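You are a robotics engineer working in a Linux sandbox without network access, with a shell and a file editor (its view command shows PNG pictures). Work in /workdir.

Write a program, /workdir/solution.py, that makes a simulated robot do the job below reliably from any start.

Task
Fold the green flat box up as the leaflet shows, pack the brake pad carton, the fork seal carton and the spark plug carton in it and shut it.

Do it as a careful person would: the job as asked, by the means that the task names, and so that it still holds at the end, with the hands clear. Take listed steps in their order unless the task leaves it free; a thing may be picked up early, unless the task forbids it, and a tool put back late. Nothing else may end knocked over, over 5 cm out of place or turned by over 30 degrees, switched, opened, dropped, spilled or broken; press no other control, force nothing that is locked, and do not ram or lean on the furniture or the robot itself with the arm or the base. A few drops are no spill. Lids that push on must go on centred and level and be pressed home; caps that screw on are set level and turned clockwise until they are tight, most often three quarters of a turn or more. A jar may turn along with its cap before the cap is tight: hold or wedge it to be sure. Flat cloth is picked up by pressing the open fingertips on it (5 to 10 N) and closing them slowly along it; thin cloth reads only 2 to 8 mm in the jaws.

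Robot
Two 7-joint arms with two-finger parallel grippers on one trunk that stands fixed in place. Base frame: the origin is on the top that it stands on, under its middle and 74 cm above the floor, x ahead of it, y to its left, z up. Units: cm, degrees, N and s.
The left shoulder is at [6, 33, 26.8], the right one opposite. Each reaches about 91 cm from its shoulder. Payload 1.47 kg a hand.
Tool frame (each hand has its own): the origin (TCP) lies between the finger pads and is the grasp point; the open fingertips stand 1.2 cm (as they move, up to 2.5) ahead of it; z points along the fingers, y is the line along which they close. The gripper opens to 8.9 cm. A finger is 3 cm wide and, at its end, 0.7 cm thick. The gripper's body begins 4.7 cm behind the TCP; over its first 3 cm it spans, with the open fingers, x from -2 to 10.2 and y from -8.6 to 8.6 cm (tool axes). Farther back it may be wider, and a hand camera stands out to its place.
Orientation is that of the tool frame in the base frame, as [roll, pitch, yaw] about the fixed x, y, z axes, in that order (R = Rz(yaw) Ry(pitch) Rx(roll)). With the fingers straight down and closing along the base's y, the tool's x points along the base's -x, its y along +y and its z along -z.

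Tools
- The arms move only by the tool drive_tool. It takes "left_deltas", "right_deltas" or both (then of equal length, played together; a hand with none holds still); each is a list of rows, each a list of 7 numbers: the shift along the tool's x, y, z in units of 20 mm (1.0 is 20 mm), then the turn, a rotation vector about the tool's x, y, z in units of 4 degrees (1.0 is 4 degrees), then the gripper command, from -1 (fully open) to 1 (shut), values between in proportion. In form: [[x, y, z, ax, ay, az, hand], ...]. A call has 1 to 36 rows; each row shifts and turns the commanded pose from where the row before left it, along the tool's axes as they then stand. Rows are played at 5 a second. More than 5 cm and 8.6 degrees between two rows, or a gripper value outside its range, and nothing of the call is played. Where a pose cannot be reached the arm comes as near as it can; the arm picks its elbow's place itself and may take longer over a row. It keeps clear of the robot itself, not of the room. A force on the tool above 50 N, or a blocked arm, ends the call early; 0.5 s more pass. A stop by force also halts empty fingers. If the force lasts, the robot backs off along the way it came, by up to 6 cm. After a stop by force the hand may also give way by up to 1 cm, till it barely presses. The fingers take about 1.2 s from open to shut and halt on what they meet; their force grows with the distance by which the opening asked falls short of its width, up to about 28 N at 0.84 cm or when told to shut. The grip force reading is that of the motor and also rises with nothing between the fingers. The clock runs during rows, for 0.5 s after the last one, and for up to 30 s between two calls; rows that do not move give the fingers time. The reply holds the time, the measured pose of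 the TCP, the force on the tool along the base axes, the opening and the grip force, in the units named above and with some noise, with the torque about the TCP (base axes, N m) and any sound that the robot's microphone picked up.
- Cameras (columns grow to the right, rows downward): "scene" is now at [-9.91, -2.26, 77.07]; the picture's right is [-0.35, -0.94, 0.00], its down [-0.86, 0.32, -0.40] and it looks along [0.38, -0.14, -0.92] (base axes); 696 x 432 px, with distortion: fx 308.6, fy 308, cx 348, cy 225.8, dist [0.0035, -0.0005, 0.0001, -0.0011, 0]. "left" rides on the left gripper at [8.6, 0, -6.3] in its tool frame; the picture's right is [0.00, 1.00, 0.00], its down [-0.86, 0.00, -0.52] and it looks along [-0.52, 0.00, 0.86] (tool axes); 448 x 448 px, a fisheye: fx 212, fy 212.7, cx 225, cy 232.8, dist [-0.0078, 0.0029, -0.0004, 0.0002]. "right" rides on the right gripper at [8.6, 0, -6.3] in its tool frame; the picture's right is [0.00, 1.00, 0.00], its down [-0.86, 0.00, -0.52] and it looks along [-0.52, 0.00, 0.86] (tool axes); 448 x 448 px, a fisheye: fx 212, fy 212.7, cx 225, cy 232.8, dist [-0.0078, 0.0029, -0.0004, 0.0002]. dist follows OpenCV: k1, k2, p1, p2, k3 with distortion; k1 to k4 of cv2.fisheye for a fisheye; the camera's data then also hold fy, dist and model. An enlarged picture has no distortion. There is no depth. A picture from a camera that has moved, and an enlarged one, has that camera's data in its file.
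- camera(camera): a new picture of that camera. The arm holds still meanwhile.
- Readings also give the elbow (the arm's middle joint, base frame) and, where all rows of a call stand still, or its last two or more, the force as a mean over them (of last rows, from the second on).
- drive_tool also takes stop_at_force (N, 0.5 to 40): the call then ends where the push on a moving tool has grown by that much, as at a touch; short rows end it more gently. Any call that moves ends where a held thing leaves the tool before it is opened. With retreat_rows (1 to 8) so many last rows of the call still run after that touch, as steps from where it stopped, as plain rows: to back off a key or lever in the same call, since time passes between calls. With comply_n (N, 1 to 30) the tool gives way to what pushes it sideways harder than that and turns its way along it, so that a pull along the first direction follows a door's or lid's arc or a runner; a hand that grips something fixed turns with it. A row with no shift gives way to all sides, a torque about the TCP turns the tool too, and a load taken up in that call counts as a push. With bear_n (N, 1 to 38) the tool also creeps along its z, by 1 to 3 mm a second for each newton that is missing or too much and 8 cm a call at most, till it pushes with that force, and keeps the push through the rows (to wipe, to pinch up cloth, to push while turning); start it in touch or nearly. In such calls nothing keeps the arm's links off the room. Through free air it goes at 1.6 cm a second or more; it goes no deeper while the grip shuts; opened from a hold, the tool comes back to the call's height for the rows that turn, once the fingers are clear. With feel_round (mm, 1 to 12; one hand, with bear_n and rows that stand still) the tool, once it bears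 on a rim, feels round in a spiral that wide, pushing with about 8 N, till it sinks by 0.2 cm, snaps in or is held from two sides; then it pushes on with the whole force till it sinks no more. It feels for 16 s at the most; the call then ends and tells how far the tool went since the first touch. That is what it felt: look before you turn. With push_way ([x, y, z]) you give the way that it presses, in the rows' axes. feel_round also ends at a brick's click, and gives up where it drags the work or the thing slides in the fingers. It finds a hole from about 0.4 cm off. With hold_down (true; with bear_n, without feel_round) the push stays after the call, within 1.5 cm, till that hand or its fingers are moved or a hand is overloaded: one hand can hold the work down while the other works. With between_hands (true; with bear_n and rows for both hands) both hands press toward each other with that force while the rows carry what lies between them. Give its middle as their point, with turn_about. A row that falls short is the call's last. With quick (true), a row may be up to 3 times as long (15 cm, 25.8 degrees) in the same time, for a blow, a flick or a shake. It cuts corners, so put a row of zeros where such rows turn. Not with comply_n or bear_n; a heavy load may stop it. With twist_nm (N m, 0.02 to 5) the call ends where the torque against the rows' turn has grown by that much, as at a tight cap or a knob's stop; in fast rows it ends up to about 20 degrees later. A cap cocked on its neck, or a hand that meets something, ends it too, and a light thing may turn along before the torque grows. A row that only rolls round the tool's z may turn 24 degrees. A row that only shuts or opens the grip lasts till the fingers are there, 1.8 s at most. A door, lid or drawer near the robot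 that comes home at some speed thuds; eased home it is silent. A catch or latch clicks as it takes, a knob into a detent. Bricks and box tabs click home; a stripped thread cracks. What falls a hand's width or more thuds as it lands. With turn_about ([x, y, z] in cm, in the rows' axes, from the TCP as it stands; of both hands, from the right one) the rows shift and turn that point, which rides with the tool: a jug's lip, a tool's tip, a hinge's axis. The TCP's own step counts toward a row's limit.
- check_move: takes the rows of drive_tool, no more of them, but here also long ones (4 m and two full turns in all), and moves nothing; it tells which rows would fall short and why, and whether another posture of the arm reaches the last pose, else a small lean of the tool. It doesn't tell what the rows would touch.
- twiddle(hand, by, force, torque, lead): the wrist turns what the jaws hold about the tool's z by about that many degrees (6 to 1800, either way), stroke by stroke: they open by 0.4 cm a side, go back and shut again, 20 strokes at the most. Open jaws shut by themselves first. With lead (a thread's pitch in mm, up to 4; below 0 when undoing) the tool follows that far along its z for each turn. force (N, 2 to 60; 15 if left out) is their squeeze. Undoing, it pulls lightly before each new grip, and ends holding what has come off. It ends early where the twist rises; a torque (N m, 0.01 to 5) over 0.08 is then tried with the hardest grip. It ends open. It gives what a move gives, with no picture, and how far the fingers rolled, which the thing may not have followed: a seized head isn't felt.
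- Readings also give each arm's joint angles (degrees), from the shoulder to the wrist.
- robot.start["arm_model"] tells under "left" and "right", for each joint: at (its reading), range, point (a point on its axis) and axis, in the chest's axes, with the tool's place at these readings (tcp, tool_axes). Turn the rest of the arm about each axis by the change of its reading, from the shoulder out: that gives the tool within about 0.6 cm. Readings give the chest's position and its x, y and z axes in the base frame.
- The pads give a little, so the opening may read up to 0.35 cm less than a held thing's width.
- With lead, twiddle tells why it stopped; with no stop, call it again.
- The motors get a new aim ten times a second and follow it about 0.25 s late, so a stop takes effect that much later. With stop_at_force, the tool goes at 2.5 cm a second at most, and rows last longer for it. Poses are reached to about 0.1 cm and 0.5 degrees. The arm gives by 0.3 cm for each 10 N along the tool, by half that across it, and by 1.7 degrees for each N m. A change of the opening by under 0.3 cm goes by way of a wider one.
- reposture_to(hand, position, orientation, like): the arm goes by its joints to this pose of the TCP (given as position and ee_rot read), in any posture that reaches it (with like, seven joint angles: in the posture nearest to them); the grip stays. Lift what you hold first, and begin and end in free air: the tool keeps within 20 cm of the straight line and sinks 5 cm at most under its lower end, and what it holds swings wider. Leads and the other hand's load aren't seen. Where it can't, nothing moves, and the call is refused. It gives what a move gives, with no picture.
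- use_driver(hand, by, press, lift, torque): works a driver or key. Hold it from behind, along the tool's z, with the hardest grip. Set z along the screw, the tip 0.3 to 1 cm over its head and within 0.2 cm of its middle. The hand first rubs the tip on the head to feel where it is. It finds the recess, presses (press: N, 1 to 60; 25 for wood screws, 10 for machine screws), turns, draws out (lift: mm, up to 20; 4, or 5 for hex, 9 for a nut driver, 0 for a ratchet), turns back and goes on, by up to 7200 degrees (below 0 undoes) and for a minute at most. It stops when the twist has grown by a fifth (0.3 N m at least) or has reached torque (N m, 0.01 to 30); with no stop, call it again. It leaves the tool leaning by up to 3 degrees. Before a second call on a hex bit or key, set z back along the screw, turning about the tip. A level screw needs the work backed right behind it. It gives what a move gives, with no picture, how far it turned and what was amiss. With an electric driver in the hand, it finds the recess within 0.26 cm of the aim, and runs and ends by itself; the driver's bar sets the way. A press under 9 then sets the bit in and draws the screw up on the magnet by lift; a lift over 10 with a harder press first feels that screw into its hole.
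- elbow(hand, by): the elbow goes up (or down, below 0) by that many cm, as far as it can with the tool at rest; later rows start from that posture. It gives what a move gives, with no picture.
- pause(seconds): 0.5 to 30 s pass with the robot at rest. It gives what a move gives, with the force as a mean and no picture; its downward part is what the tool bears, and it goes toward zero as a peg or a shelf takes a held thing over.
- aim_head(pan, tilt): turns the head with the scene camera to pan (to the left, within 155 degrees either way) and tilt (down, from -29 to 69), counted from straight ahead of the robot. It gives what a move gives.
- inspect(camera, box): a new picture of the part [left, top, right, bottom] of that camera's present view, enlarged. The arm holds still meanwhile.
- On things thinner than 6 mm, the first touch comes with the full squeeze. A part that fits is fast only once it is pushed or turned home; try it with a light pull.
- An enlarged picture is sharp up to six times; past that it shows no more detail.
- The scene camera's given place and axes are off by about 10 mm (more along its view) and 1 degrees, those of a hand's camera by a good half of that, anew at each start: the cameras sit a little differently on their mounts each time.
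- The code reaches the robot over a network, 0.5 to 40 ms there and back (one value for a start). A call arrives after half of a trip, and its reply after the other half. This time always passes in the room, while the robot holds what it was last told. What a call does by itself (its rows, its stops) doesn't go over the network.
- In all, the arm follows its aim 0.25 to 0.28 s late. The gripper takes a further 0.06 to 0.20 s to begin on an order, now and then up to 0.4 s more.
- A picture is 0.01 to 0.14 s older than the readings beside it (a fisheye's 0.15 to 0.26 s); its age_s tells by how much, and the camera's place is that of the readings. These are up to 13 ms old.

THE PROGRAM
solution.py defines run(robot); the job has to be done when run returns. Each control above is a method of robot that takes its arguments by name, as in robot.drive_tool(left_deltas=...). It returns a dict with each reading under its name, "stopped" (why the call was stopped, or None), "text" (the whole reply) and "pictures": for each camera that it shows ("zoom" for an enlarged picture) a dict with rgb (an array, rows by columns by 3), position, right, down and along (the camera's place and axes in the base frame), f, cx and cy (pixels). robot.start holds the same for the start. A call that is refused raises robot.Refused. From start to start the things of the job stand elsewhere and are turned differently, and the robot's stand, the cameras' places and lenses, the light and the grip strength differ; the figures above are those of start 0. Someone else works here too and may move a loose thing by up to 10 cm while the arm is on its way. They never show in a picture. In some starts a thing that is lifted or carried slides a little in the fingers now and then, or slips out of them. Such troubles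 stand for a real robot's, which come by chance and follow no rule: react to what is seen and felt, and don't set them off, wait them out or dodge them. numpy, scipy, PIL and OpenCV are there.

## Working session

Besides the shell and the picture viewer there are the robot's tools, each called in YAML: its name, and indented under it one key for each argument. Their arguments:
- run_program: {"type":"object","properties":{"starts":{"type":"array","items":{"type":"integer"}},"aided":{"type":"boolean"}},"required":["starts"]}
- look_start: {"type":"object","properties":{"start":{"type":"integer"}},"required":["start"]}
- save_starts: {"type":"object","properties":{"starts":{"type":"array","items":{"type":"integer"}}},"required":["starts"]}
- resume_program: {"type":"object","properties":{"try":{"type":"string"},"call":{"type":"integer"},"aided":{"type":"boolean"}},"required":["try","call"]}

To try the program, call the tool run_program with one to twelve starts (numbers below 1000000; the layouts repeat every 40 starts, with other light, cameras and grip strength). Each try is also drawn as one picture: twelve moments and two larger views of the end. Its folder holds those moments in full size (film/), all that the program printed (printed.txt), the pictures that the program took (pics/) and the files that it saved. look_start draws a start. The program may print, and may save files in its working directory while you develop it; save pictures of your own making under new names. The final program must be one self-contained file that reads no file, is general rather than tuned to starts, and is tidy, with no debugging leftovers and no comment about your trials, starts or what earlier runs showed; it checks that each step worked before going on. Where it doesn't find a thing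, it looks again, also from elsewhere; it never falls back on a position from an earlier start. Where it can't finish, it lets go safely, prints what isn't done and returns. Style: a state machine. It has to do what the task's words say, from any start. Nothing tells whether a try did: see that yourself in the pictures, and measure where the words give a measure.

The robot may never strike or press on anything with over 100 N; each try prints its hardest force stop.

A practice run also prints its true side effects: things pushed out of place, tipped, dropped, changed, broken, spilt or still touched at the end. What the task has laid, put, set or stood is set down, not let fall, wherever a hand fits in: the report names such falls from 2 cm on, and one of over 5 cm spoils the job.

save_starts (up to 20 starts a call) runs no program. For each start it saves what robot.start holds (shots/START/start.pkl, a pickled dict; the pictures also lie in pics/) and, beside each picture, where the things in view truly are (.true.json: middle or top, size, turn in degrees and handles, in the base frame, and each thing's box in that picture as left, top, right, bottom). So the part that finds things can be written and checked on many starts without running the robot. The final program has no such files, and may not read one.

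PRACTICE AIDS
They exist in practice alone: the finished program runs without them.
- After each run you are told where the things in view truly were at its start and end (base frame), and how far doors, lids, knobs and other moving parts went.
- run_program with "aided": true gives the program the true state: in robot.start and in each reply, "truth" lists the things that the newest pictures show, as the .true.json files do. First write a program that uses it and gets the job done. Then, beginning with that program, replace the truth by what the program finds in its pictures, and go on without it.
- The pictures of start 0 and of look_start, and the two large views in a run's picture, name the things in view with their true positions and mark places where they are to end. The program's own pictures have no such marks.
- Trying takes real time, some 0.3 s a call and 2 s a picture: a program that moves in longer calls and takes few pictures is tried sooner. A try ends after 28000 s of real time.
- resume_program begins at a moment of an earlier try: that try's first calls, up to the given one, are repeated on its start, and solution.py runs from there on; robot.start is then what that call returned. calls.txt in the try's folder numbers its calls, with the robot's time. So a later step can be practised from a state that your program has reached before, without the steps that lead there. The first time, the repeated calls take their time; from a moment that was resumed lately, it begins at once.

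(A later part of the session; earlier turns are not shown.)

```bash
cd /workdir; wc -l src/*.py dev/*.py; cat src/a_head.py src/b_arm.py
```

```text
    97 src/a_head.py
   136 src/b_arm.py
   227 src/c_body.py
   301 src/d_vision.py
   451 src/e_steps.py
   174 src/f_plan.py
   378 src/g_job.py
    41 dev/b1.py
    35 dev/b2.py
    16 dev/b3.py
    24 dev/cam.py
    86 dev/devjob.py
    18 dev/e1.py
    33 dev/e2.py
    31 dev/e3.py
    44 dev/e4.py
    24 dev/e5.py
    14 dev/e6.py
     7 dev/ed.py
    94 dev/fake.py
    27 dev/g1.py
    14 dev/g2.py
     7 dev/g3.py
    32 dev/kin.py
    94 dev/lib0.py
    15 dev/mkr.py
    14 dev/mont.py
    18 dev/p1.py
    11 dev/p2.py
     7 dev/p3.py
    17 dev/p4.py
     1 dev/plan31.py
     1 dev/plan8.py
    12 dev/plot.py
    36 dev/probe.py
    12 dev/r1.py
     7 dev/rooms.py
    10 dev/stands.py
    13 dev/t1.py
    17 dev/tplan.py
     9 dev/truth.py
    37 dev/vis.py
  2642 total
"""Fold a flat mailer box, pack three cartons in it and shut it, with two arms.

Units are cm, degrees and N. The box frame has its origin under the middle of the box's floor,
Y towards the lid and X to the right of that.
"""
import itertools
import re
from dataclasses import dataclass

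import cv2
import numpy as np
from scipy import ndimage, optimize, sparse
from scipy.sparse.csgraph import dijkstra
from scipy.spatial.transform import Rotation

HANDS = ('left', 'right')
OTHER = {'left': 'right', 'right': 'left'}
UP = np.array([0., 0., 1.])


class Trouble(Exception):
    """A step did not work."""


# ---------------------------------------------------------------- geometry

def vec(*values):
    return np.array(values, float)


def norm(v):
    return np.sqrt(np.einsum('...i,...i', v, v))


def sin(degrees):
    return np.sin(np.radians(degrees))


def cos(degrees):
    return np.cos(np.radians(degrees))


def wrap(degrees):
    return (degrees + 180) % 360 - 180


def heading(degrees):
    """The level unit vector with that azimuth."""
    return np.stack([cos(degrees), sin(degrees), np.zeros_like(degrees, float)], -1)


def azimuth(v):
    return np.degrees(np.arctan2(v[..., 1], v[..., 0]))


def turn(axis, degrees):
    """Rotation matrices about one unit axis."""
    x, y, z = axis
    k = np.array([[0, -z, y], [z, 0, -x], [-y, x, 0]])
    degrees = np.asarray(degrees, float)[..., None, None]
    return np.eye(3) + sin(degrees) * k + (1 - cos(degrees)) * (k @ k)


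def spun(points, degrees):
    """Points turned about the vertical."""
    x, y, z = np.moveaxis(points, -1, 0)
    return np.stack(np.broadcast_arrays(cos(degrees) * x - sin(degrees) * y, sin(degrees) * x + cos(degrees) * y, z), -1)


def to_base(place, points):
    """Points of the frame that stands at place (x, y, yaw), in the base frame."""
    place = np.asarray(place, float)
    return spun(points, place[..., 2]) + place * [1, 1, 0]


def from_base(place, points):
    place = np.asarray(place, float)
    return spun(points - place * [1, 1, 0], -place[..., 2])


def attitude(towards, lean=0., camera=0.):
    """Fingers down, the hand's body leaning towards an azimuth, its camera so far round from that."""
    return turn(UP, towards) @ turn([0, 1, 0], lean) @ turn(UP, camera) @ np.diag([1., -1., -1.])


def along(corners, spacing=3.):
    """Points along a line through corners."""
    corners = np.array(corners, float)
    return np.concatenate([np.linspace(a, b, int(norm(b - a) / spacing) + 1, endpoint=False)
                           for a, b in zip(corners, corners[1:])] + [corners[-1:]])


def beyond(a, b):
    """The signed distance from a square corner, of points that lie so far outside its two sides."""
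    return np.sqrt(np.maximum(a, 0) ** 2 + np.maximum(b, 0) ** 2) + np.minimum(np.maximum(a, b), 0)


# ---------------------------------------------------------------- arms and what stands in their way

OPEN = 8.9
TIP = 0.65      # thickness of a fingertip
HAND_BALLS = np.array([  # x, y, z in the tool frame, radius, and share in the opening; the first four are the fingers
    [0, 0, 0.9, 1.6, 0.5], [0, 0, 0.9, 1.6, -0.5], [0, 0, -1.8, 1.9, 0.5], [0, 0, -1.8, 1.9, -0.5],
    [0, 2, -4, 1.9, 0.45], [0, -2, -4, 1.9, -0.45], [0, 3.2, -7.5, 2.8, 0.2], [0, -3.2, -7.5, 2.8, -0.2],
    [7.8, 0, -7.8, 3.2, 0], [3.5, 0, -9, 3.5, 0], [-3.5, 0, -12, 3.2, 0], [0, 0, -13, 5, 0], [0, 0, -19, 5, 0],
    [0, 0, -24.7, 5.5, 0]])
ARM_RADII = np.r_[HAND_BALLS[:, 3], 7, 7, 5.5, 6.5, 10, 7, 7, 10]


def finger_length(width):
    """How far the fingertips stand ahead of the TCP."""
    return np.sqrt(30.25 - (width / 2 - 0.9) ** 2) - 2.98


class Arm:
    """Kinematics of one arm, for many postures at once."""

    def __init__(self, start, hand):
        model = start['arm_model'][hand]
        axes, chest = np.array(start['chest axes']).T, np.array(start['chest position'])
        self.zero = np.array(model['at'])
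        self.low, self.high = np.array(model['range']).T
        self.points = np.array(model['point']) @ axes.T + chest
        self.axes = np.array(model['axis']) @ axes.T
        self.axes /= norm(self.axes)[:, None]
        self.tcp = axes @ model['tcp'] + chest
        self.tool = Rotation.from_matrix(axes @ np.array(model['tool_axes']).T).as_matrix()
        self.foot = self.points[0] * [1, 1, 0]
        self.sense = np.sign(self.axes[0, 2])

    def frames(self, q):
        """The tool's position and axes, and a point and the axis of each joint."""
        q = np.asarray(q, float)
        rotation, shift, points, axes = np.broadcast_to(np.eye(3), q.shape[:-1] + (3, 3)), 0., [], []
        for i in range(7):
            points.append(rotation @ self.points[i] + shift)
            axes.append(rotation @ self.axes[i])
            rotation = rotation @ turn(self.axes[i], q[..., i] - self.zero[i])
            shift = points[-1] - rotation @ self.points[i]
        return rotation @ self.tcp + shift, rotation @ self.tool, np.stack(points, -2), np.stack(axes, -2)

    def guess(self, position, rotation, swivel=0.):
        """An elbow-up posture that roughly suits a pose."""
        reach = position - 20 * rotation[..., 2] - self.foot
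        q = np.zeros(reach.shape[:-1] + (7,)) + [0, 20, swivel, 105, 0, 55, 0]
        q[..., 0] = self.sense * azimuth(reach) - swivel
        _, tool, _, axes = self.frames(q)
        q[..., 6] = np.degrees(np.arctan2((np.cross(tool[..., 0], rotation[..., 0]) * axes[..., 6, :]).sum(-1),
                                          (tool[..., 0] * rotation[..., 0]).sum(-1)))
        return q

    def solve(self, position, rotation, q, rounds=10):
        """The posture next to q that reaches a pose, and by how much it misses."""
        for i in range(rounds + 1):
            at, tool, points, axes = self.frames(q)
            error = np.concatenate([position - at, 12.5 * np.cross(tool, rotation, axis=-2).sum(-1)], -1)
            if i == rounds or norm(error).max() < 0.01:
                return q, norm(error)
            error *= np.minimum(1, 15 / (norm(error) + 1e-9))[..., None]
            slope = np.concatenate([np.cross(axes, at[..., None, :] - points), 25 * axes], -1)
            push = np.linalg.solve(slope.swapaxes(-1, -2) @ slope + 3 * np.eye(6), error[..., None])
            q = q + np.degrees(slope @ push)[..., 0]

    def follow(self, poses, swivel=0., q=None):
        """Postures along a run of poses (first axis), and the least slack that they leave."""
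        fresh = q is None
        q = self.guess(*poses[0][:2], swivel) if fresh else q
        postures, slack = [], np.inf
        for position, rotation, *_ in poses:
            q, miss = self.solve(position, rotation, q, 6 if postures else 10)
            if not postures and fresh:
                q = np.concatenate([q[..., :6], wrap(q[..., 6:])], -1)
            limits = np.minimum(q - self.low, self.high - q).min(-1) - 4
            stretched = np.minimum(q[..., 3] - 42, q[..., 5] - 6)      # elbow and wrist stay bent
            slack = np.minimum(slack, np.where(miss < 0.3, np.minimum(limits, stretched) / 3, -10 - miss))
            postures.append(q)
        return np.array(postures), slack

    def balls(self, q, width=0.):
        """Middles of the balls (ARM_RADII) that enclose the hand and the arm."""
        at, tool, points, axes = self.frames(q)
        shoulder, upper, elbow, wrist = (points[..., i, :] for i in (1, 2, 3, 5))
        links = [wrist - back * self.sense * axes[..., 4, :] for back in (0, 9, 18, 27)] + [elbow]
        links += [upper + share * (shoulder - upper) for share in (0.33, 0.67, 1)]
        spread = np.multiply.outer(width, np.outer(HAND_BALLS[:, 4], [0, 1, 0]))
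        hand = at[..., None, :] + (HAND_BALLS[:, :3] + spread) @ tool.swapaxes(-1, -2)
        return np.concatenate([hand, np.stack(links, -2)], -2)


def distances(points, others):
    """The distance of each point from each of the others."""
    squares = (points ** 2).sum(-1)[..., None] + (others ** 2).sum(-1)[..., None, :] - 2 * points @ others.swapaxes(-1, -2)
    return np.sqrt(np.maximum(squares, 0))


def gap_between(balls, others):
    return (distances(balls, others) - ARM_RADII[:, None] - ARM_RADII).min((-1, -2))


@dataclass
class Room:
    """The table and the leaflet, in a frame whose Y runs towards the wall."""
    yaw: float
    low: np.ndarray         # the table's corners
    high: np.ndarray
    leaflet: np.ndarray     # its place in the base frame
    feet: list              # where the arms stand

    def inside(self, points):
        """How far within the table's edge the points lie."""
        x, y, _ = np.moveaxis(spun(points, -self.yaw), -1, 0)
        return -beyond(np.maximum(self.low[0] - x, x - self.high[0]), np.maximum(self.low[1] - y, y - self.high[1]))

    def distance(self, points):
        """Distance from the wall with its window sill, the leaflet, the mast and the arms' feet."""
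        x, y, z = np.moveaxis(points, -1, 0)
        wall = self.high[1] - points @ heading(self.yaw + 90.)
        sill = beyond(wall - 6.5, np.abs(z - 37.5) - 8.5)
        across, deep, _ = np.moveaxis(from_base(self.leaflet, points), -1, 0)
        leaflet = beyond(np.abs(across) - 21, np.maximum(0.45 * z - 0.89 * (deep + 9.6), z - 26.5))
        pole = np.hypot(0.965 * x + 0.26 * np.maximum(z - 8, 0), y) - 2.5
        plate = beyond(beyond(np.abs(x + 2.5) - 9.5, np.abs(y) - 3), np.abs(z - 9.2) - 1.3)
        feet = [beyond(np.hypot(x - foot[0], y - foot[1]) - 6.4, z - 20) for foot in self.feet]
        return np.min([wall, sill, leaflet, pole, plate, beyond(np.hypot(x, y) - 4.8, z - 8), *feet], 0)

    def clearance(self, balls, level=0.):
        """The room that an arm leaves; all but the fingers keep above the level."""
        free = (self.distance(balls[..., :-2, :]) - ARM_RADII[:-2]).min(-1)
        own = norm(balls[..., :-7, :] - balls[..., -1:, :]) - ARM_RADII[:-7] - ARM_RADII[-1]
        above = balls[..., 4:, 2] - ARM_RADII[4:] - level + 3
        return np.min([free, own.min(-1) + 2, above.min(-1)], 0)
```

```bash
cd /workdir; cat src/c_body.py
```

```text
# ---------------------------------------------------------------- moving the robot

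CLEAR = 9.      # fingertips travel this high, above the walls of the box


class Body:
    """The robot, with the poses that its hands were last told and the room that it moves in."""

    def __init__(self, robot):
        self.robot, self.reading, self.room, self.clicks = robot, dict(robot.start), None, 0
        self.level = 5.5        # how high the box stands
        self.shyness = 2.       # the arms pass each other with this much more room than other things
        self.arms = {hand: Arm(robot.start, hand) for hand in HANDS}
        self.aim = {hand: self.pose(hand) for hand in HANDS}
        self.width = {hand: self.opening(hand) if self.opening(hand) > 0.7 else 0. for hand in HANDS}

    def call(self, tool, **arguments):
        reply = getattr(self.robot, tool)(**arguments)
        self.reading.update(reply)
        self.clicks += str(reply.get('heard')).count('click')
        return reply

    def pose(self, hand):
        return (np.array(self.reading[hand + '_position'], float),
                Rotation.from_euler('xyz', self.reading[hand + '_ee_rot'], degrees=True).as_matrix())

    def force(self, hand):
        return np.array(self.reading[hand + '_force'], float)

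    def opening(self, hand):
        return self.reading[hand + '_gripper_width']

    def joints(self, hand):
        return np.array(self.reading[hand + '_joint angles'], float)

    def course(self, hand, poses, step):
        """Poses (position, rotation, opening) cut into rows' lengths; None leaves a part as it is."""
        course = [(*self.aim[hand], self.width[hand])]
        for pose in poses:
            position, rotation, width = course[-1]
            goal, facing, opening = (old if new is None else new for old, new in zip(course[-1], pose))
            twist = Rotation.from_matrix(rotation.T @ facing).as_rotvec(degrees=True)
            count = int(np.ceil(max(norm(goal - position) / step, norm(twist) / 6, abs(opening - width) / 1.5, 0.5)))
            jumps = max(1, int(abs(opening - width) / 0.32))    # the gripper cannot make smaller changes directly
            course += [(position + share * (goal - position),
                        rotation @ Rotation.from_rotvec(share * twist, degrees=True).as_matrix(),
                        width + np.ceil(share * jumps) / jumps * (opening - width)) for share in np.arange(1, count + 1) / count]
        return course[1:]

    def rows(self, hand, course):
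        """The rows of drive_tool for a course."""
        rows = []
        for goal, facing, width in course:
            position, rotation = self.aim[hand]
            twist = Rotation.from_matrix(rotation.T @ facing).as_rotvec(degrees=True)
            rows.append(np.r_[(goal - position) @ rotation / 2, twist / 4, np.clip(1 - 2 * width / OPEN, -1, 1)].tolist())
            self.aim[hand], self.width[hand] = (goal, facing), width
        return rows

    def move(self, hand, poses, step=3., carrying=False, **options):
        """Drive a hand through poses.

        Card that slides off a finger counts as a lost load with the robot, so unless the hand is
        carrying something, both hands take up their course again after such a stop."""
        course, other = self.course(hand, poses, step), OTHER[hand]
        while course:
            reply = self.call('drive_tool', **{hand + '_deltas': self.rows(hand, course[:36])}, **options)
            if not reply['stopped']:
                course = course[36:]
                continue
            held = self.aim[other]
            self.aim = {each: self.pose(each) for each in HANDS}
            row = re.search(r'row (\d+).*held thing left', reply['stopped'])
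            if carrying or options or not row:
                raise Trouble(reply['stopped'])
            self.move(other, [(*held, None)])
            course = self.course(hand, course[min(int(row[1]), len(course) - 1):], 4)

    def shift(self, hand, by, step=3., **options):
        self.move(hand, [(self.aim[hand][0] + by, None, None)], step, **options)

    def touch(self, hand, by, force):
        """Shift a hand slowly, but only until it meets something; tells if it did."""
        try:
            self.shift(hand, by, 0.25, stop_at_force=force)
        except Trouble:
            return True
        return False

    def lag(self, hand):
        """What has to be added to a position for the hand to get there."""
        return self.aim[hand][0] - self.pose(hand)[0]

    def press(self, hand, pushes, limit=2.):
        """Advance in small steps until the hand pushes along each way with its force; tells if it does."""
        ways, forces = (np.array(part, float) for part in zip(*pushes))
        start, stiffness = self.aim[hand][0], np.full(len(ways), 30.)
        now = -ways @ self.force(hand)
        for _ in range(10):
            if (np.abs(forces - now) < np.maximum(1.8, 0.15 * forces)).all():
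                return True
            steps = np.clip((forces - now) / stiffness, -0.6, np.where(now > 3, 0.6, 0.3))
            if (ways @ (self.aim[hand][0] - start) > limit).any():
                return False
            self.shift(hand, steps @ ways, 0.35)
            before, now = now, -ways @ self.force(hand)
            learnt = (before > 3) & (np.abs(steps) > 0.1)
            stiffness[learnt] = np.clip((now - before)[learnt] / steps[learnt], 15, 120)
        return False

    def rise(self, hand, more=0., **options):
        """Lift a hand straight up until its fingertips are clear of the box, or higher by so much."""
        short = self.level + more + 6 - self.aim[hand][0][2]
        if short > 0.5:
            self.shift(hand, short * UP, **options)

    def balls(self, hand, postures):
        return self.arms[hand].balls(postures, self.width[hand])

    def refuges(self, hand):
        """Postures that are drawn back towards the arm's foot, in that part of the room where the arm is."""
        arm, now = self.arms[hand], self.joints(hand)
        postures = np.array([[[way, back, 0, elbow, 0, wrist, now[6]]
                              for back, elbow, wrist in ((-25, 95, 110), (-35, 125, 90), (-50, 155, 75))]
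                             for way in np.arange(-60, 136, 15) * arm.sense * np.sign(arm.foot[1])])
        parts = ndimage.label(self.room.clearance(self.balls(hand, postures)) > 3)[0]
        nearest = np.where(parts > 0, np.abs(postures[..., 0] - now[0]), np.inf).argmin()
        return postures[parts == parts.flat[nearest]]

    def aside(self, hand, others):
        """The refuges of an arm, first those that are near it and clear of these postures of the other arm."""
        refuges = self.refuges(hand)
        gap = gap_between(self.balls(hand, refuges)[:, None], self.balls(OTHER[hand], others)).min(1)
        return refuges[np.argsort(np.abs(refuges - self.joints(hand)).max(1) / 30 - np.minimum(gap, 12))]

    def free(self, hand, postures, other):
        """The room that an arm has in postures, with the other arm in its posture."""
        balls = self.balls(hand, postures)
        return np.min([self.room.clearance(balls, self.level), balls[:, :2, 2].min(1) - self.level - 1.5,
                       gap_between(balls, self.balls(OTHER[hand], other)) - self.shyness], 0)

    def route(self, hand, start, goal, other):
        """Postures that lead to the goal past the room and the other arm, or None."""
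        arm, ends = self.arms[hand], np.array([start, goal])
        if gap_between(self.balls(hand, goal), self.balls(OTHER[hand], other)) < 1.2:
            return None
        position, rotation = arm.frames(ends)[:2]
        vias = [arm.solve(position + share * (arm.foot - position) * [1, 1, 0] + UP * np.maximum(0, height - position[:, 2:]),
                          rotation, ends)[0] for share in (0, 0.15, 0.35) for height in (self.level + 8, 28, 42)]
        vias += [np.c_[np.repeat(self.refuges(hand)[:, :6], 2, 0), np.tile(ends[:, 6], len(self.refuges(hand)))]]
        vias = np.clip(np.concatenate(vias), arm.low + 3, arm.high - 3)
        nodes = np.r_[ends, vias[self.free(hand, vias, other) > 1.5]]
        need = np.minimum(self.free(hand, nodes, other) - 0.7, 1.5)
        spans = np.abs((nodes[:, None] - nodes) * [1, 1.5, 1, 1, 0.5, 0.5, 0.4])
        lengths, checked = spans.max(-1) + 0.2 * spans.sum(-1) + 20, set()
        for _ in range(400):
            before, way = dijkstra(lengths, indices=0, return_predecessors=True)[1], [1]
            if before[1] < 0:
                break
            while way[0]:
                way.insert(0, before[way[0]])
            edges = set(zip(way, way[1:])) - checked
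            if not edges:
                return list(nodes[way[1:]])
            for a, b in edges:
                checked |= {(a, b), (b, a)}
                free = self.free(hand, np.linspace(nodes[a], nodes[b], int(lengths[a, b] / 4)), other)
                tight = (np.maximum(3.5 - free, 0) ** 2).sum()
                lengths[a, b] = lengths[b, a] = (lengths[a, b] + tight) * (free.min() >= min(need[a], need[b]))
        return None

    def itineraries(self, goals):
        """Orders in which the arms might go to their goals: at once, or with one or both stepping aside first."""
        for order in itertools.permutations(goals.items()):
            yield order
        for both, rank, hand in itertools.product((False, True), (0, 2, 6), goals):
            other = OTHER[hand]
            way = np.linspace(self.joints(hand), goals[hand], 6)
            first = [(hand, self.aside(hand, self.joints(other)[None])[0])] * both
            yield (first + [(other, self.aside(other, way)[rank])]
                   + [(each, goals[each]) for each in (hand, other) if each in goals])

    def swing(self, hand, goal, halvings=2):
        """Go straight to a posture by the joints, in halves where the robot refuses the whole."""
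        start = self.joints(hand)
        if np.abs(goal - start).max() < 1:
            return
        position, rotation = self.arms[hand].frames(goal)[:2]
        try:
            reply = self.call('reposture_to', hand=hand, position=position.tolist(), like=goal.tolist(),
                              orientation=Rotation.from_matrix(rotation).as_euler('xyz', degrees=True).tolist())
        except self.robot.Refused as refusal:
            if not halvings:
                self.shyness = min(self.shyness + 1.5, 6.5)
                raise Trouble(f'the {hand} arm may not move: {refusal}')
            self.swing(hand, (start + goal) / 2, halvings - 1)
            self.swing(hand, goal, halvings - 1)
            return
        self.aim[hand] = position, rotation
        if reply['stopped']:
            self.aim = {each: self.pose(each) for each in HANDS}
            raise Trouble(f"the {hand} arm was stopped on its way: {reply['stopped']}")

    def travel(self, goals):
        """Bring one arm or both to postures."""
        for hand in HANDS:
            self.rise(hand)
        for stops in self.itineraries(goals):
            at, legs = {hand: self.joints(hand) for hand in HANDS}, []
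            for hand, goal in stops:
                route = self.route(hand, at[hand], goal, at[OTHER[hand]])
                if route is None:
                    break
                at[hand] = goal
                legs += [(hand, posture) for posture in route]
            else:
                for hand, posture in legs:
                    self.swing(hand, posture)
                return
        raise Trouble('the arms find no free way')

    def enter(self, hand, postures):
        """Bring an arm to the first of some postures, and the other one out of the way of them all."""
        other, goals = OTHER[hand], {hand: postures[0]}
        if gap_between(self.balls(hand, postures), self.balls(other, self.joints(other))).min() < 6:
            goals[other] = self.aside(other, postures)[0]
        self.travel(goals)
```

```bash
cd /workdir; cat src/d_vision.py
```

```text
# ---------------------------------------------------------------- seeing

CARD = 0.3      # its thickness
SIDE_X, WALL_Y, EAR_Y, LID_Y, WING_X, FLAP_Y, WALL = 9.65, 8.16, 7.81, 12.94, 9.2, 28.24, 4.8
COLOURS = {     # above zero for the colour, from the logarithms of red over green and of green over blue
    'grey': lambda red, yellow: 0.15 - np.hypot(red - 0.04, yellow - 0.02),
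    'green': lambda red, yellow: np.minimum(-0.07 - red, yellow - 0.08),
    'red': lambda red, yellow: np.minimum(red - 0.22, 0.45 * (red - 0.1) - yellow),
    'yellow': lambda red, yellow: np.minimum(yellow - 0.3 - 1.1 * red, np.minimum(red + 0.1, 0.36 - red)),
    'blue': lambda red, yellow: np.minimum(-0.09 - yellow, 0.06 - red)}


class View:
    """A picture, with the parts that the robot hides; the mount is the camera's shift and turn in its own axes."""

    def __init__(self, picture, mount, balls, radii):
        self.picture, self.mount, self.fisheye = picture, mount, picture.get('model') == 'fisheye'
        self.focal, self.centre = vec(picture['f'], picture['fy']), vec(picture['cx'], picture['cy'])
        self.logs = np.log(cv2.GaussianBlur(picture['rgb'].astype(np.float32), (0, 0), 0.6) + 4)
        self.chroma = self.logs[..., 0] - self.logs[..., 1], self.logs[..., 1] - self.logs[..., 2]
        height, width = self.logs.shape[:2]
        pixels = np.stack(np.meshgrid(np.arange(1.5, width, 4), np.arange(1.5, height, 4)), -1)
        flat = (pixels - self.centre) / self.focal
        off = norm(flat)[..., None]
        rays = np.concatenate([flat, off / np.tan(off) if self.fisheye else np.ones_like(off)], -1)
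        balls = (balls - self.eye) @ self.axes
        near = (rays @ balls.T > norm(rays)[..., None] * np.sqrt(np.maximum(norm(balls) ** 2 - radii ** 2, 0))).any(-1)
        framed = self.fisheye & ((off[..., 0] > 1.07) | (pixels[..., 1] > 0.79 * height))    # lens rim and gripper body
        near, framed = (cv2.resize(np.uint8(part), (width, height)) for part in (near, framed))
        robot = cv2.morphologyEx(near & (self.colour('grey') > 0), cv2.MORPH_OPEN, np.ones((3, 3)))
        self.open = 1 - np.float32(framed | cv2.dilate(robot, np.ones((5, 5))))

    @property
    def axes(self):
        given = np.array([self.picture[key] for key in ('right', 'down', 'along')]).T
        return given @ Rotation.from_rotvec(self.mount[3:], degrees=True).as_matrix()

    @property
    def eye(self):
        return self.picture['position'] + self.axes @ self.mount[:3]

    def pixels(self, points):
        local = (points - self.eye) @ self.axes
        flat, depth, k = local[..., :2], local[..., 2:], self.picture['dist']
        if self.fisheye:
            off = norm(flat)[..., None] + 1e-9
            angle = np.arctan2(off, depth)
            flat = flat / off * angle * np.polyval([*k[::-1], 1], np.minimum(angle, 1.2) ** 2)
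        else:
            flat = flat / np.maximum(depth, 1e-3)
            square = np.minimum(norm(flat)[..., None] ** 2, 3)
            flat = flat * (np.polyval([k[4], k[1], k[0], 1], square) + 2 * np.clip(flat, -2, 2) @ [[k[3]], [k[2]]]) + square * [k[3], k[2]]
        return np.clip(self.centre + self.focal * flat, -9, 9999).astype(np.float32)

    def sample(self, image, points):
        """The values of an image at a grid of points; not a number where they are hidden."""
        pixels = self.pixels(points)
        return np.where(cv2.remap(self.open, pixels, None, cv2.INTER_LINEAR) > 0.99,
                        cv2.remap(image, pixels, None, cv2.INTER_LINEAR), np.nan)

    def colour(self, name):
        return COLOURS[name](*self.chroma)

    def evidence(self, name):
        """1 for a colour and -1 for others; print and glare tell little."""
        pale = (self.colour('grey') > -0.04) | (self.picture['rgb'][..., 1] > 240)
        return np.where(self.colour(name) > 0, 1, np.where(pale, -0.1, -1))

    def shadow(self, points, level=0.):
        """Where the rays through points meet a level."""
        eye = self.eye
        return eye + (points - eye) * (eye[2] - level) / np.maximum(eye[2] - points[..., 2:], 0.3 * eye[2])


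def table_grid(centre, reach, pitch, level=0.):
    steps = np.arange(-int(reach / pitch), int(reach / pitch) + 1) * pitch
    return np.stack(np.broadcast_arrays(centre[0] + steps[:, None], centre[1] + steps, level), -1)


def votes(views, images, points):
    """What the image of each view has at points, or 0 if it does not see them, shared among the views that do."""
    values = np.array([np.where(view.eye[2] > 0.4 * norm(points * [1, 1, 0] - view.eye), view.sample(np.float32(image), points), np.nan)
                       for view, image in zip(views, images)])
    return np.float32(np.nan_to_num(values) / np.maximum(np.isfinite(values).sum(0), 1))


def search(views, colour, solids, centre, reach, yaws, pitch):
    """The place, within reach of a centre, where convex solids best cover a colour that ends at their outline.

    Also tells how much of them was in view, and how well what was in view agreed."""
    span, level = 1.5 * norm(np.concatenate(solids)).max() + 3, np.concatenate(solids)[:, 2].mean()
    grid, half = table_grid(centre, reach + span, pitch, level), int(span / pitch)
    maps = votes(views, [view.evidence(colour) for view in views], grid)
    spots, size, best = grid[half:-half, half:-half], 2 * half + 1, (-np.inf,)
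    for yaw in yaws:
        insides = np.zeros((len(views), 3 * size, 3 * size), np.float32)
        for (view, inside), solid in itertools.product(zip(views, insides), solids):
            corners = (view.shadow(to_base([*centre[:2], yaw], solid), level)[:, :2] - centre[:2]) / pitch + half
            cv2.fillConvexPoly(inside, cv2.convexHull(np.int32(16 * (3 * corners[:, ::-1] + 1))), 1., shift=4)
        insides = insides.reshape(-1, size, 3, size, 3).mean((2, 4))
        rims = 2 * ndimage.gaussian_filter(insides, (0, 1.2 / pitch, 1.2 / pitch)) * (1 - insides)
        scores = sum(cv2.matchTemplate(labels, inside, cv2.TM_CCORR) - cv2.matchTemplate(np.maximum(labels, 0), rim, cv2.TM_CCORR)
                     for labels, inside, rim in zip(maps, insides, rims))
        i, j = np.unravel_index(np.where(norm(spots[..., :2] - centre[:2]) <= reach, scores, -np.inf).argmax(), scores.shape)
        if scores[i, j] > best[0]:
            seen = (np.abs(maps[:, i:i + size, j:j + size]) * insides).sum() + 1
            best = scores[i, j], vec(*spots[i, j, :2], yaw), seen / (insides.sum((1, 2)).mean() + 1), scores[i, j] / seen
    return best[1:]


def find_carton(views, carton, centre, reach, level):
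    """The place of a carton that stands at a level within reach of a centre, and how surely it was seen."""
    solids = [np.array(list(itertools.product((-0.5, 0.5), (-0.5, 0.5), (0, 1)))) * carton.size + level * UP]
    place = search(views, carton.colour, solids, centre, reach, np.arange(0, carton.symmetry, 22.5), 0.5)[0]
    place = search(views, carton.colour, solids, place, 3, np.arange(0, carton.symmetry, 9.), 0.25)[0]
    place, seen, agreed = search(views, carton.colour, solids, place, 0.8, place[2] + np.arange(-8, 9, 2.), 0.125)
    return place, agreed * min(1, seen / 0.6)


def wood(view):
    """Above zero where a view shows the table, whose colour it learns from what looks like wood."""
    red, yellow = (view.sample(part, table_grid(vec(15, 0), 60, 1.)) for part in view.chroma)
    likely = (yellow > np.maximum(0.12, 0.8 * red)) & (yellow < 0.5) & (red > 0.05)
    red, yellow = view.chroma[0] - np.median(np.r_[red[likely], 0.17]), view.chroma[1] - np.median(np.r_[yellow[likely], 0.28])
    return np.min([0.11 + yellow, 0.25 - yellow, 0.13 + red, yellow + 0.075 - 1.2 * red], 0)


def find_table(views):
    """The yaw and the corners of the rectangle round the robot that holds most wood."""
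    half, images = 125, [np.sign(np.maximum(wood(view), view.colour('green'))) for view in views]
    top, best = votes(views, images, table_grid(vec(0, 0), half, 1.)).sum(0) - 0.05, (-np.inf,)
    for yaw in np.arange(0, 180, 0.5):
        turned, spans = cv2.warpAffine(top, cv2.getRotationMatrix2D((half, half), -yaw, 1), top.shape), [(half - 20, half + 20)] * 2
        for axis in (0, 1, 0, 1):
            sums = np.cumsum(np.take(turned, range(*spans[1 - axis]), 1 - axis).sum(1 - axis))
            spans[axis] = sums[:half - 10].argmin() + 1, sums[half + 10:].argmax() + half + 11
        low, high = np.transpose(spans) - half - 0.5
        if np.diff(high - low) < 0:
            best = max(best, (sums[spans[1][1] - 1] - sums[spans[1][0] - 1], yaw, low, high), key=lambda option: option[0])
    return best[1:]


def find_room(views, feet, card):
    """The table, and the leaflet that stands along its edge by the wall; also tells how much of its drawings was seen."""
    def shown(images, points):
        return (votes(views, images, to_base(places, points)) > 0).any(0).mean(1)
    (yaw, low, high), best = find_table(views), (-np.inf,)
    face = np.array([(x, 13.5 * share - 9.6, 26.5 * share) for x in np.linspace(-19, 19, 20) for share in np.linspace(0.1, 0.7, 7)])
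    under, around = (np.concatenate([along([(-21 - out, 2, 0), (-21 - out, -9.6 - out, 0), (21 + out, -9.6 - out, 0), (21 + out, 2, 0)], 2)
                                     for out in outs]) for outs in ((-0.4, -1.4, -2.4), (0.4, 1.4, 2.4)))
    greens, woods = [view.colour('green') for view in views], [wood(view) for view in views]
    blank = to_base(card.place, card.marks[::16])
    for _ in range(2):
        places = np.array([(x, high[1] - y, off) for x in np.arange(low[0] + 15, high[0] - 12) for y in range(10, 16) for off in (-3, 0, 3)])
        places = (spun(places * [1, 1, 0], yaw) + UP * (places[:, 2:] + yaw))[:, None]
        places = places[(np.abs(from_base(places, blank)) > [19, 6, 9]).any(2).all(1)]
        drawn = shown(greens, face)
        scores = 5 * np.minimum(drawn, 0.15) + shown(list(map(np.maximum, woods, greens)), around) - 1.5 * shown(woods, under)
        if scores.max() > best[0]:
            best = scores.max(), Room(yaw, low, high, places[scores.argmax(), 0], feet), drawn[scores.argmax()]
        yaw, low, high = yaw + 180, -high, -low
    return best[1:]


def symmetric(half):
    return [(-half[0][0], half[0][1])] + half + [(-x, y) for x, y in half[:0:-1]]


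def flipped(outline):
    outline = [(-x, y) for x, y in outline]
    return outline[1::-1] + outline[:1:-1]


PANELS = {      # the panel that each hangs on, and its flat outline: anticlockwise, beginning with that crease
    'floor': (None, symmetric([(SIDE_X, -WALL_Y), (SIDE_X, WALL_Y)])),
    'front wall': ('floor', symmetric([(-9.8, -WALL_Y), (-9.8, -12.96)])),
    'wall top': ('front wall', symmetric([(-9.4, -12.96), (-9.4, -13.64)])),
    'inner wall': ('wall top', symmetric([(-9.37, -13.64), (-9.05, -18.25)])),
    'back wall': ('floor', symmetric([(9.68, WALL_Y), (9.68, LID_Y)])),
    'lid': ('back wall', symmetric([(WING_X, LID_Y), (WING_X, FLAP_Y)])),
    'lid flap': ('lid', symmetric([(8.7, FLAP_Y), (7.4, 32.23)])),
    'right side': ('floor', [(SIDE_X, EAR_Y), (SIDE_X, -EAR_Y), (14.44, -EAR_Y), (14.44, EAR_Y)]),
    'right front ear': ('right side', [(14.25, -EAR_Y), (9.95, -EAR_Y), (9.95, -13.76), (13.25, -13.76), (14.25, -11.7)]),
    'right back ear': ('right side', [(9.95, EAR_Y), (14.25, EAR_Y), (14.25, 11.35), (13.28, 13.35), (9.95, 13.35)]),
    'right lid wing': ('lid', [(WING_X, 27.65), (WING_X, 13.45), (10.3, 14), (11.3, 14.85), (12.36, 16.35), (13.18, 18.25),
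                               (13.18, 26.05)])}
PANELS.update({name.replace('right', 'left'): (parent.replace('right', 'left'), flipped(outline))
               for name, (parent, outline) in PANELS.items() if name.startswith('right')})


class Card:
    """The box as hinged slabs, green on their faces and creases but not on their cut edges, fitted to pictures."""

    def __init__(self):
        self.place, self.angles = np.zeros(3), dict.fromkeys(PANELS, 0.)
        self.outlines = [np.array([(x, y, CARD / 2) for x, y in outline]) for _, outline in PANELS.values()]
        self.moves = np.eye(len(PANELS), dtype=bool)      # the creases that move each panel
        for i, (parent, _) in enumerate(PANELS.values()):
            if parent:
                self.moves[i] |= self.moves[list(PANELS).index(parent)]
        self.planes, self.green = np.tile([0., 0, 1, CARD], (len(PANELS), 9, 1)), np.ones((len(PANELS), 9), bool)
        self.planes[:, 1], marks = (0, 0, -1, 0), []
        for i, outline in enumerate(self.outlines):
            for k, (a, b) in enumerate(zip(outline, np.roll(outline, -1, 0)), 2):
                way, count = (b - a) / norm(b - a), int(norm(b - a) / 0.6) + 1
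                outward = np.cross(way, UP)
                beside = ((a + b) / 2 + 0.05 * outward)[:2].tolist()
                self.planes[i, k] = *outward, outward @ a
                self.green[i, k] = any(cv2.pointPolygonTest(np.float32(other), beside, False) > 0 for _, other in PANELS.values())
                marks += [(i, *(a + share * (b - a) + face * UP), *way)
                          for share in (np.arange(count) + 0.5) / count for face in (-CARD / 2, CARD / 2)]
        self.owners, self.marks, self.ways = np.array(marks)[:, 0].astype(int), np.array(marks)[:, 1:4], np.array(marks)[:, 4:]

    def frames(self, place):
        """The rotation and the shift that take each panel from the flat card to where it is."""
        frames = {None: (turn(UP, place[2]), place * [1, 1, 0])}
        for (name, (parent, _)), (a, b, *_) in zip(PANELS.items(), self.outlines):
            (rotation, shift), fold = frames[parent], turn((b - a) / norm(b - a), self.angles[name] * bool(parent))
            frames[name] = rotation @ fold, shift + rotation @ (a - fold @ a)
        return (np.array([frames[name][k] for name in PANELS]) for k in (0, 1))

    def solids(self):
        return [outline @ rotation.T + shift for outline, rotation, shift in zip(self.outlines, *self.frames(np.zeros(3)))]

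    def cast(self, eye, points):
        """Whether the rays through points meet green card, and at which share of the way they meet the card."""
        rotations, shifts = self.frames(self.place)
        normals = self.planes[..., :3] @ rotations.swapaxes(1, 2)
        room = self.planes[..., 3] + np.einsum('pkc,pc->pk', normals, shifts - eye)
        slopes = np.tensordot(points - eye, normals, (1, 2)) + 1e-12
        entries, exits = np.where(slopes < 0, room / slopes, 0), np.where(slopes > 0, room / slopes, np.inf)
        shares = np.where(entries.max(2) < exits.min(2), entries.max(2), np.inf)
        rays, panels = np.arange(len(points)), shares.argmin(1)
        return self.green[panels, entries[rays, panels].argmax(1)] & np.isfinite(shares.min(1)), shares.min(1)

    def borders(self, view, reach, chosen=slice(None)):
        """Marks where the green should end in a view: panel, point, way out of the green, pixel size,
        and how far along that way it does end, which is infinite if not within reach."""
        (rotations, shifts), eye, owners = self.frames(self.place), view.eye, self.owners[chosen]
        points = np.einsum('nij,nj->ni', rotations[owners], self.marks[chosen]) + shifts[owners]
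        across = np.cross(points - eye, np.einsum('nij,nj->ni', rotations[owners], self.ways[chosen]))
        fit = np.isfinite(view.sample(view.open, points[None])[0]) & (norm(across) > 0.3 * norm(points - eye))
        owners, points, across = owners[fit], points[fit], across[fit] / norm(across[fit])[:, None]
        pixel = norm(points - eye) / view.focal[0]
        beside = points + np.multiply.outer([-0.2, -1, -1.8, 0.2, 1, 1.8], pixel[:, None] * across)
        green, share = (part.reshape(2, 3, -1) for part in self.cast(eye, beside.reshape(-1, 3)))
        fit = (green.all(1) & ~green.any(1)[::-1]).any(0) & (share[:, 0].max(0) > 1 - 0.1 / norm(points - eye))
        owners, points, pixel, across = owners[fit], points[fit], pixel[fit], (across * (2 * green[0, 0, :, None] - 1))[fit]
        if not len(points):
            return owners, points, across, pixel, pixel
        steps = np.linspace(-1, 1, 41) * (reach + 3 * pixel[:, None])
        values = view.sample(view.colour('green'), points[:, None] + steps[..., None] * across[:, None])
        inner, outer = values[:, :-1], values[:, 1:]
        ends = np.where((inner > 0) & (outer <= 0), steps[:, :-1] + np.diff(steps) * inner / np.maximum(inner - outer, 1e-6), np.inf)
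        return owners, points, across, pixel, ends[np.arange(len(ends)), np.abs(ends).argmin(1)]

    def fit(self, views, doubt=(1., 1., 4.), mounts=(), reaches=(1.6, 1.2, 0.8, 0.5, 0.3, 0.2)):
        """Move the card, and the mounts that come with a doubt, until its borders lie on those of the views.

        Tells the share of the borders that do, and the doubt that is left about the place."""
        def state():
            return np.concatenate([self.place, list(self.angles.values()), *(mount for mount, _ in mounts)])
        raised = np.array([1e-3 if name == 'floor' else 6. if angle else 1. for name, angle in self.angles.items()])
        prior, firmness = state(), np.diag(np.concatenate([doubt, raised, *(spread for _, spread in mounts)]) ** -2.)
        prior[3 + len(PANELS):] = 0
        for reach in reaches:
            rotations, shifts = self.frames(self.place)
            ends = np.einsum('pij,pkj->kpi', rotations, [outline[:2] for outline in self.outlines]) + shifts
            axes = (ends[1] - ends[0]) / norm(ends[1] - ends[0])[:, None]
            parts = []
            for view in views:
                owners, points, across, pixel, miss = self.borders(view, reach)
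                slopes = [across[:, :2], np.radians(np.cross(points - self.place * [1, 1, 0], across)[:, 2:]),
                          np.radians(np.einsum('npi,pi->np', np.cross(points[:, None] - ends[0], across[:, None]), axes)) * self.moves[owners]]
                own = -np.c_[across @ view.axes, np.radians(np.cross(points - view.eye, across) @ view.axes)]
                slopes += [own * (mount is view.mount) for mount, _ in mounts]
                parts.append((np.concatenate(slopes, 1), miss, np.hypot(0.08, 0.8 * pixel)))
            slopes, miss, noise = (np.concatenate(part) for part in zip(*parts))
            found, change = np.isfinite(miss), np.zeros(len(prior))
            agreed = np.abs(miss) < 2.5 * noise
            slopes, miss, noise = slopes[found], miss[found], noise[found]
            for _ in range(4):
                weights = (3 * noise) ** -2 / (1 + ((miss - slopes @ change) / np.maximum(noise, reach / 3)) ** 2) ** 2
                knowledge = firmness + slopes.T @ (weights[:, None] * slopes)
                change = np.linalg.solve(knowledge, slopes.T @ (weights * miss) + firmness @ (prior - state()))
            self.place, folds, *rest = np.split(state() + change, np.cumsum([3, len(PANELS)] + [6] * len(mounts)))
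            self.angles = dict(zip(PANELS, np.where(raised > 1, folds, 0)))
            for (mount, _), value in zip(mounts, rest):
                mount[:] = value
        self.last = found, agreed
        return agreed.sum() / (len(agreed) + 5), np.sqrt(np.diag(np.linalg.inv(knowledge)))[:3]

    def gauge(self, views, name):
        """Give a panel the angle that best explains the views; tells by how many marks it beats angles far from it."""
        angles, scores = np.arange(-36., 125, 6), []
        for angle in angles:
            self.angles[name] = angle or 1.
            miss = np.concatenate([self.borders(view, 0.2, self.owners == list(PANELS).index(name))[4] for view in views])
            scores.append(np.maximum(1 - (miss / 0.4) ** 2, -0.6).sum())
        self.angles[name] = angles[np.argmax(scores)] or 1.
        return max(scores) - np.max(np.array(scores)[np.abs(angles - self.angles[name]) > 20], initial=0)
```

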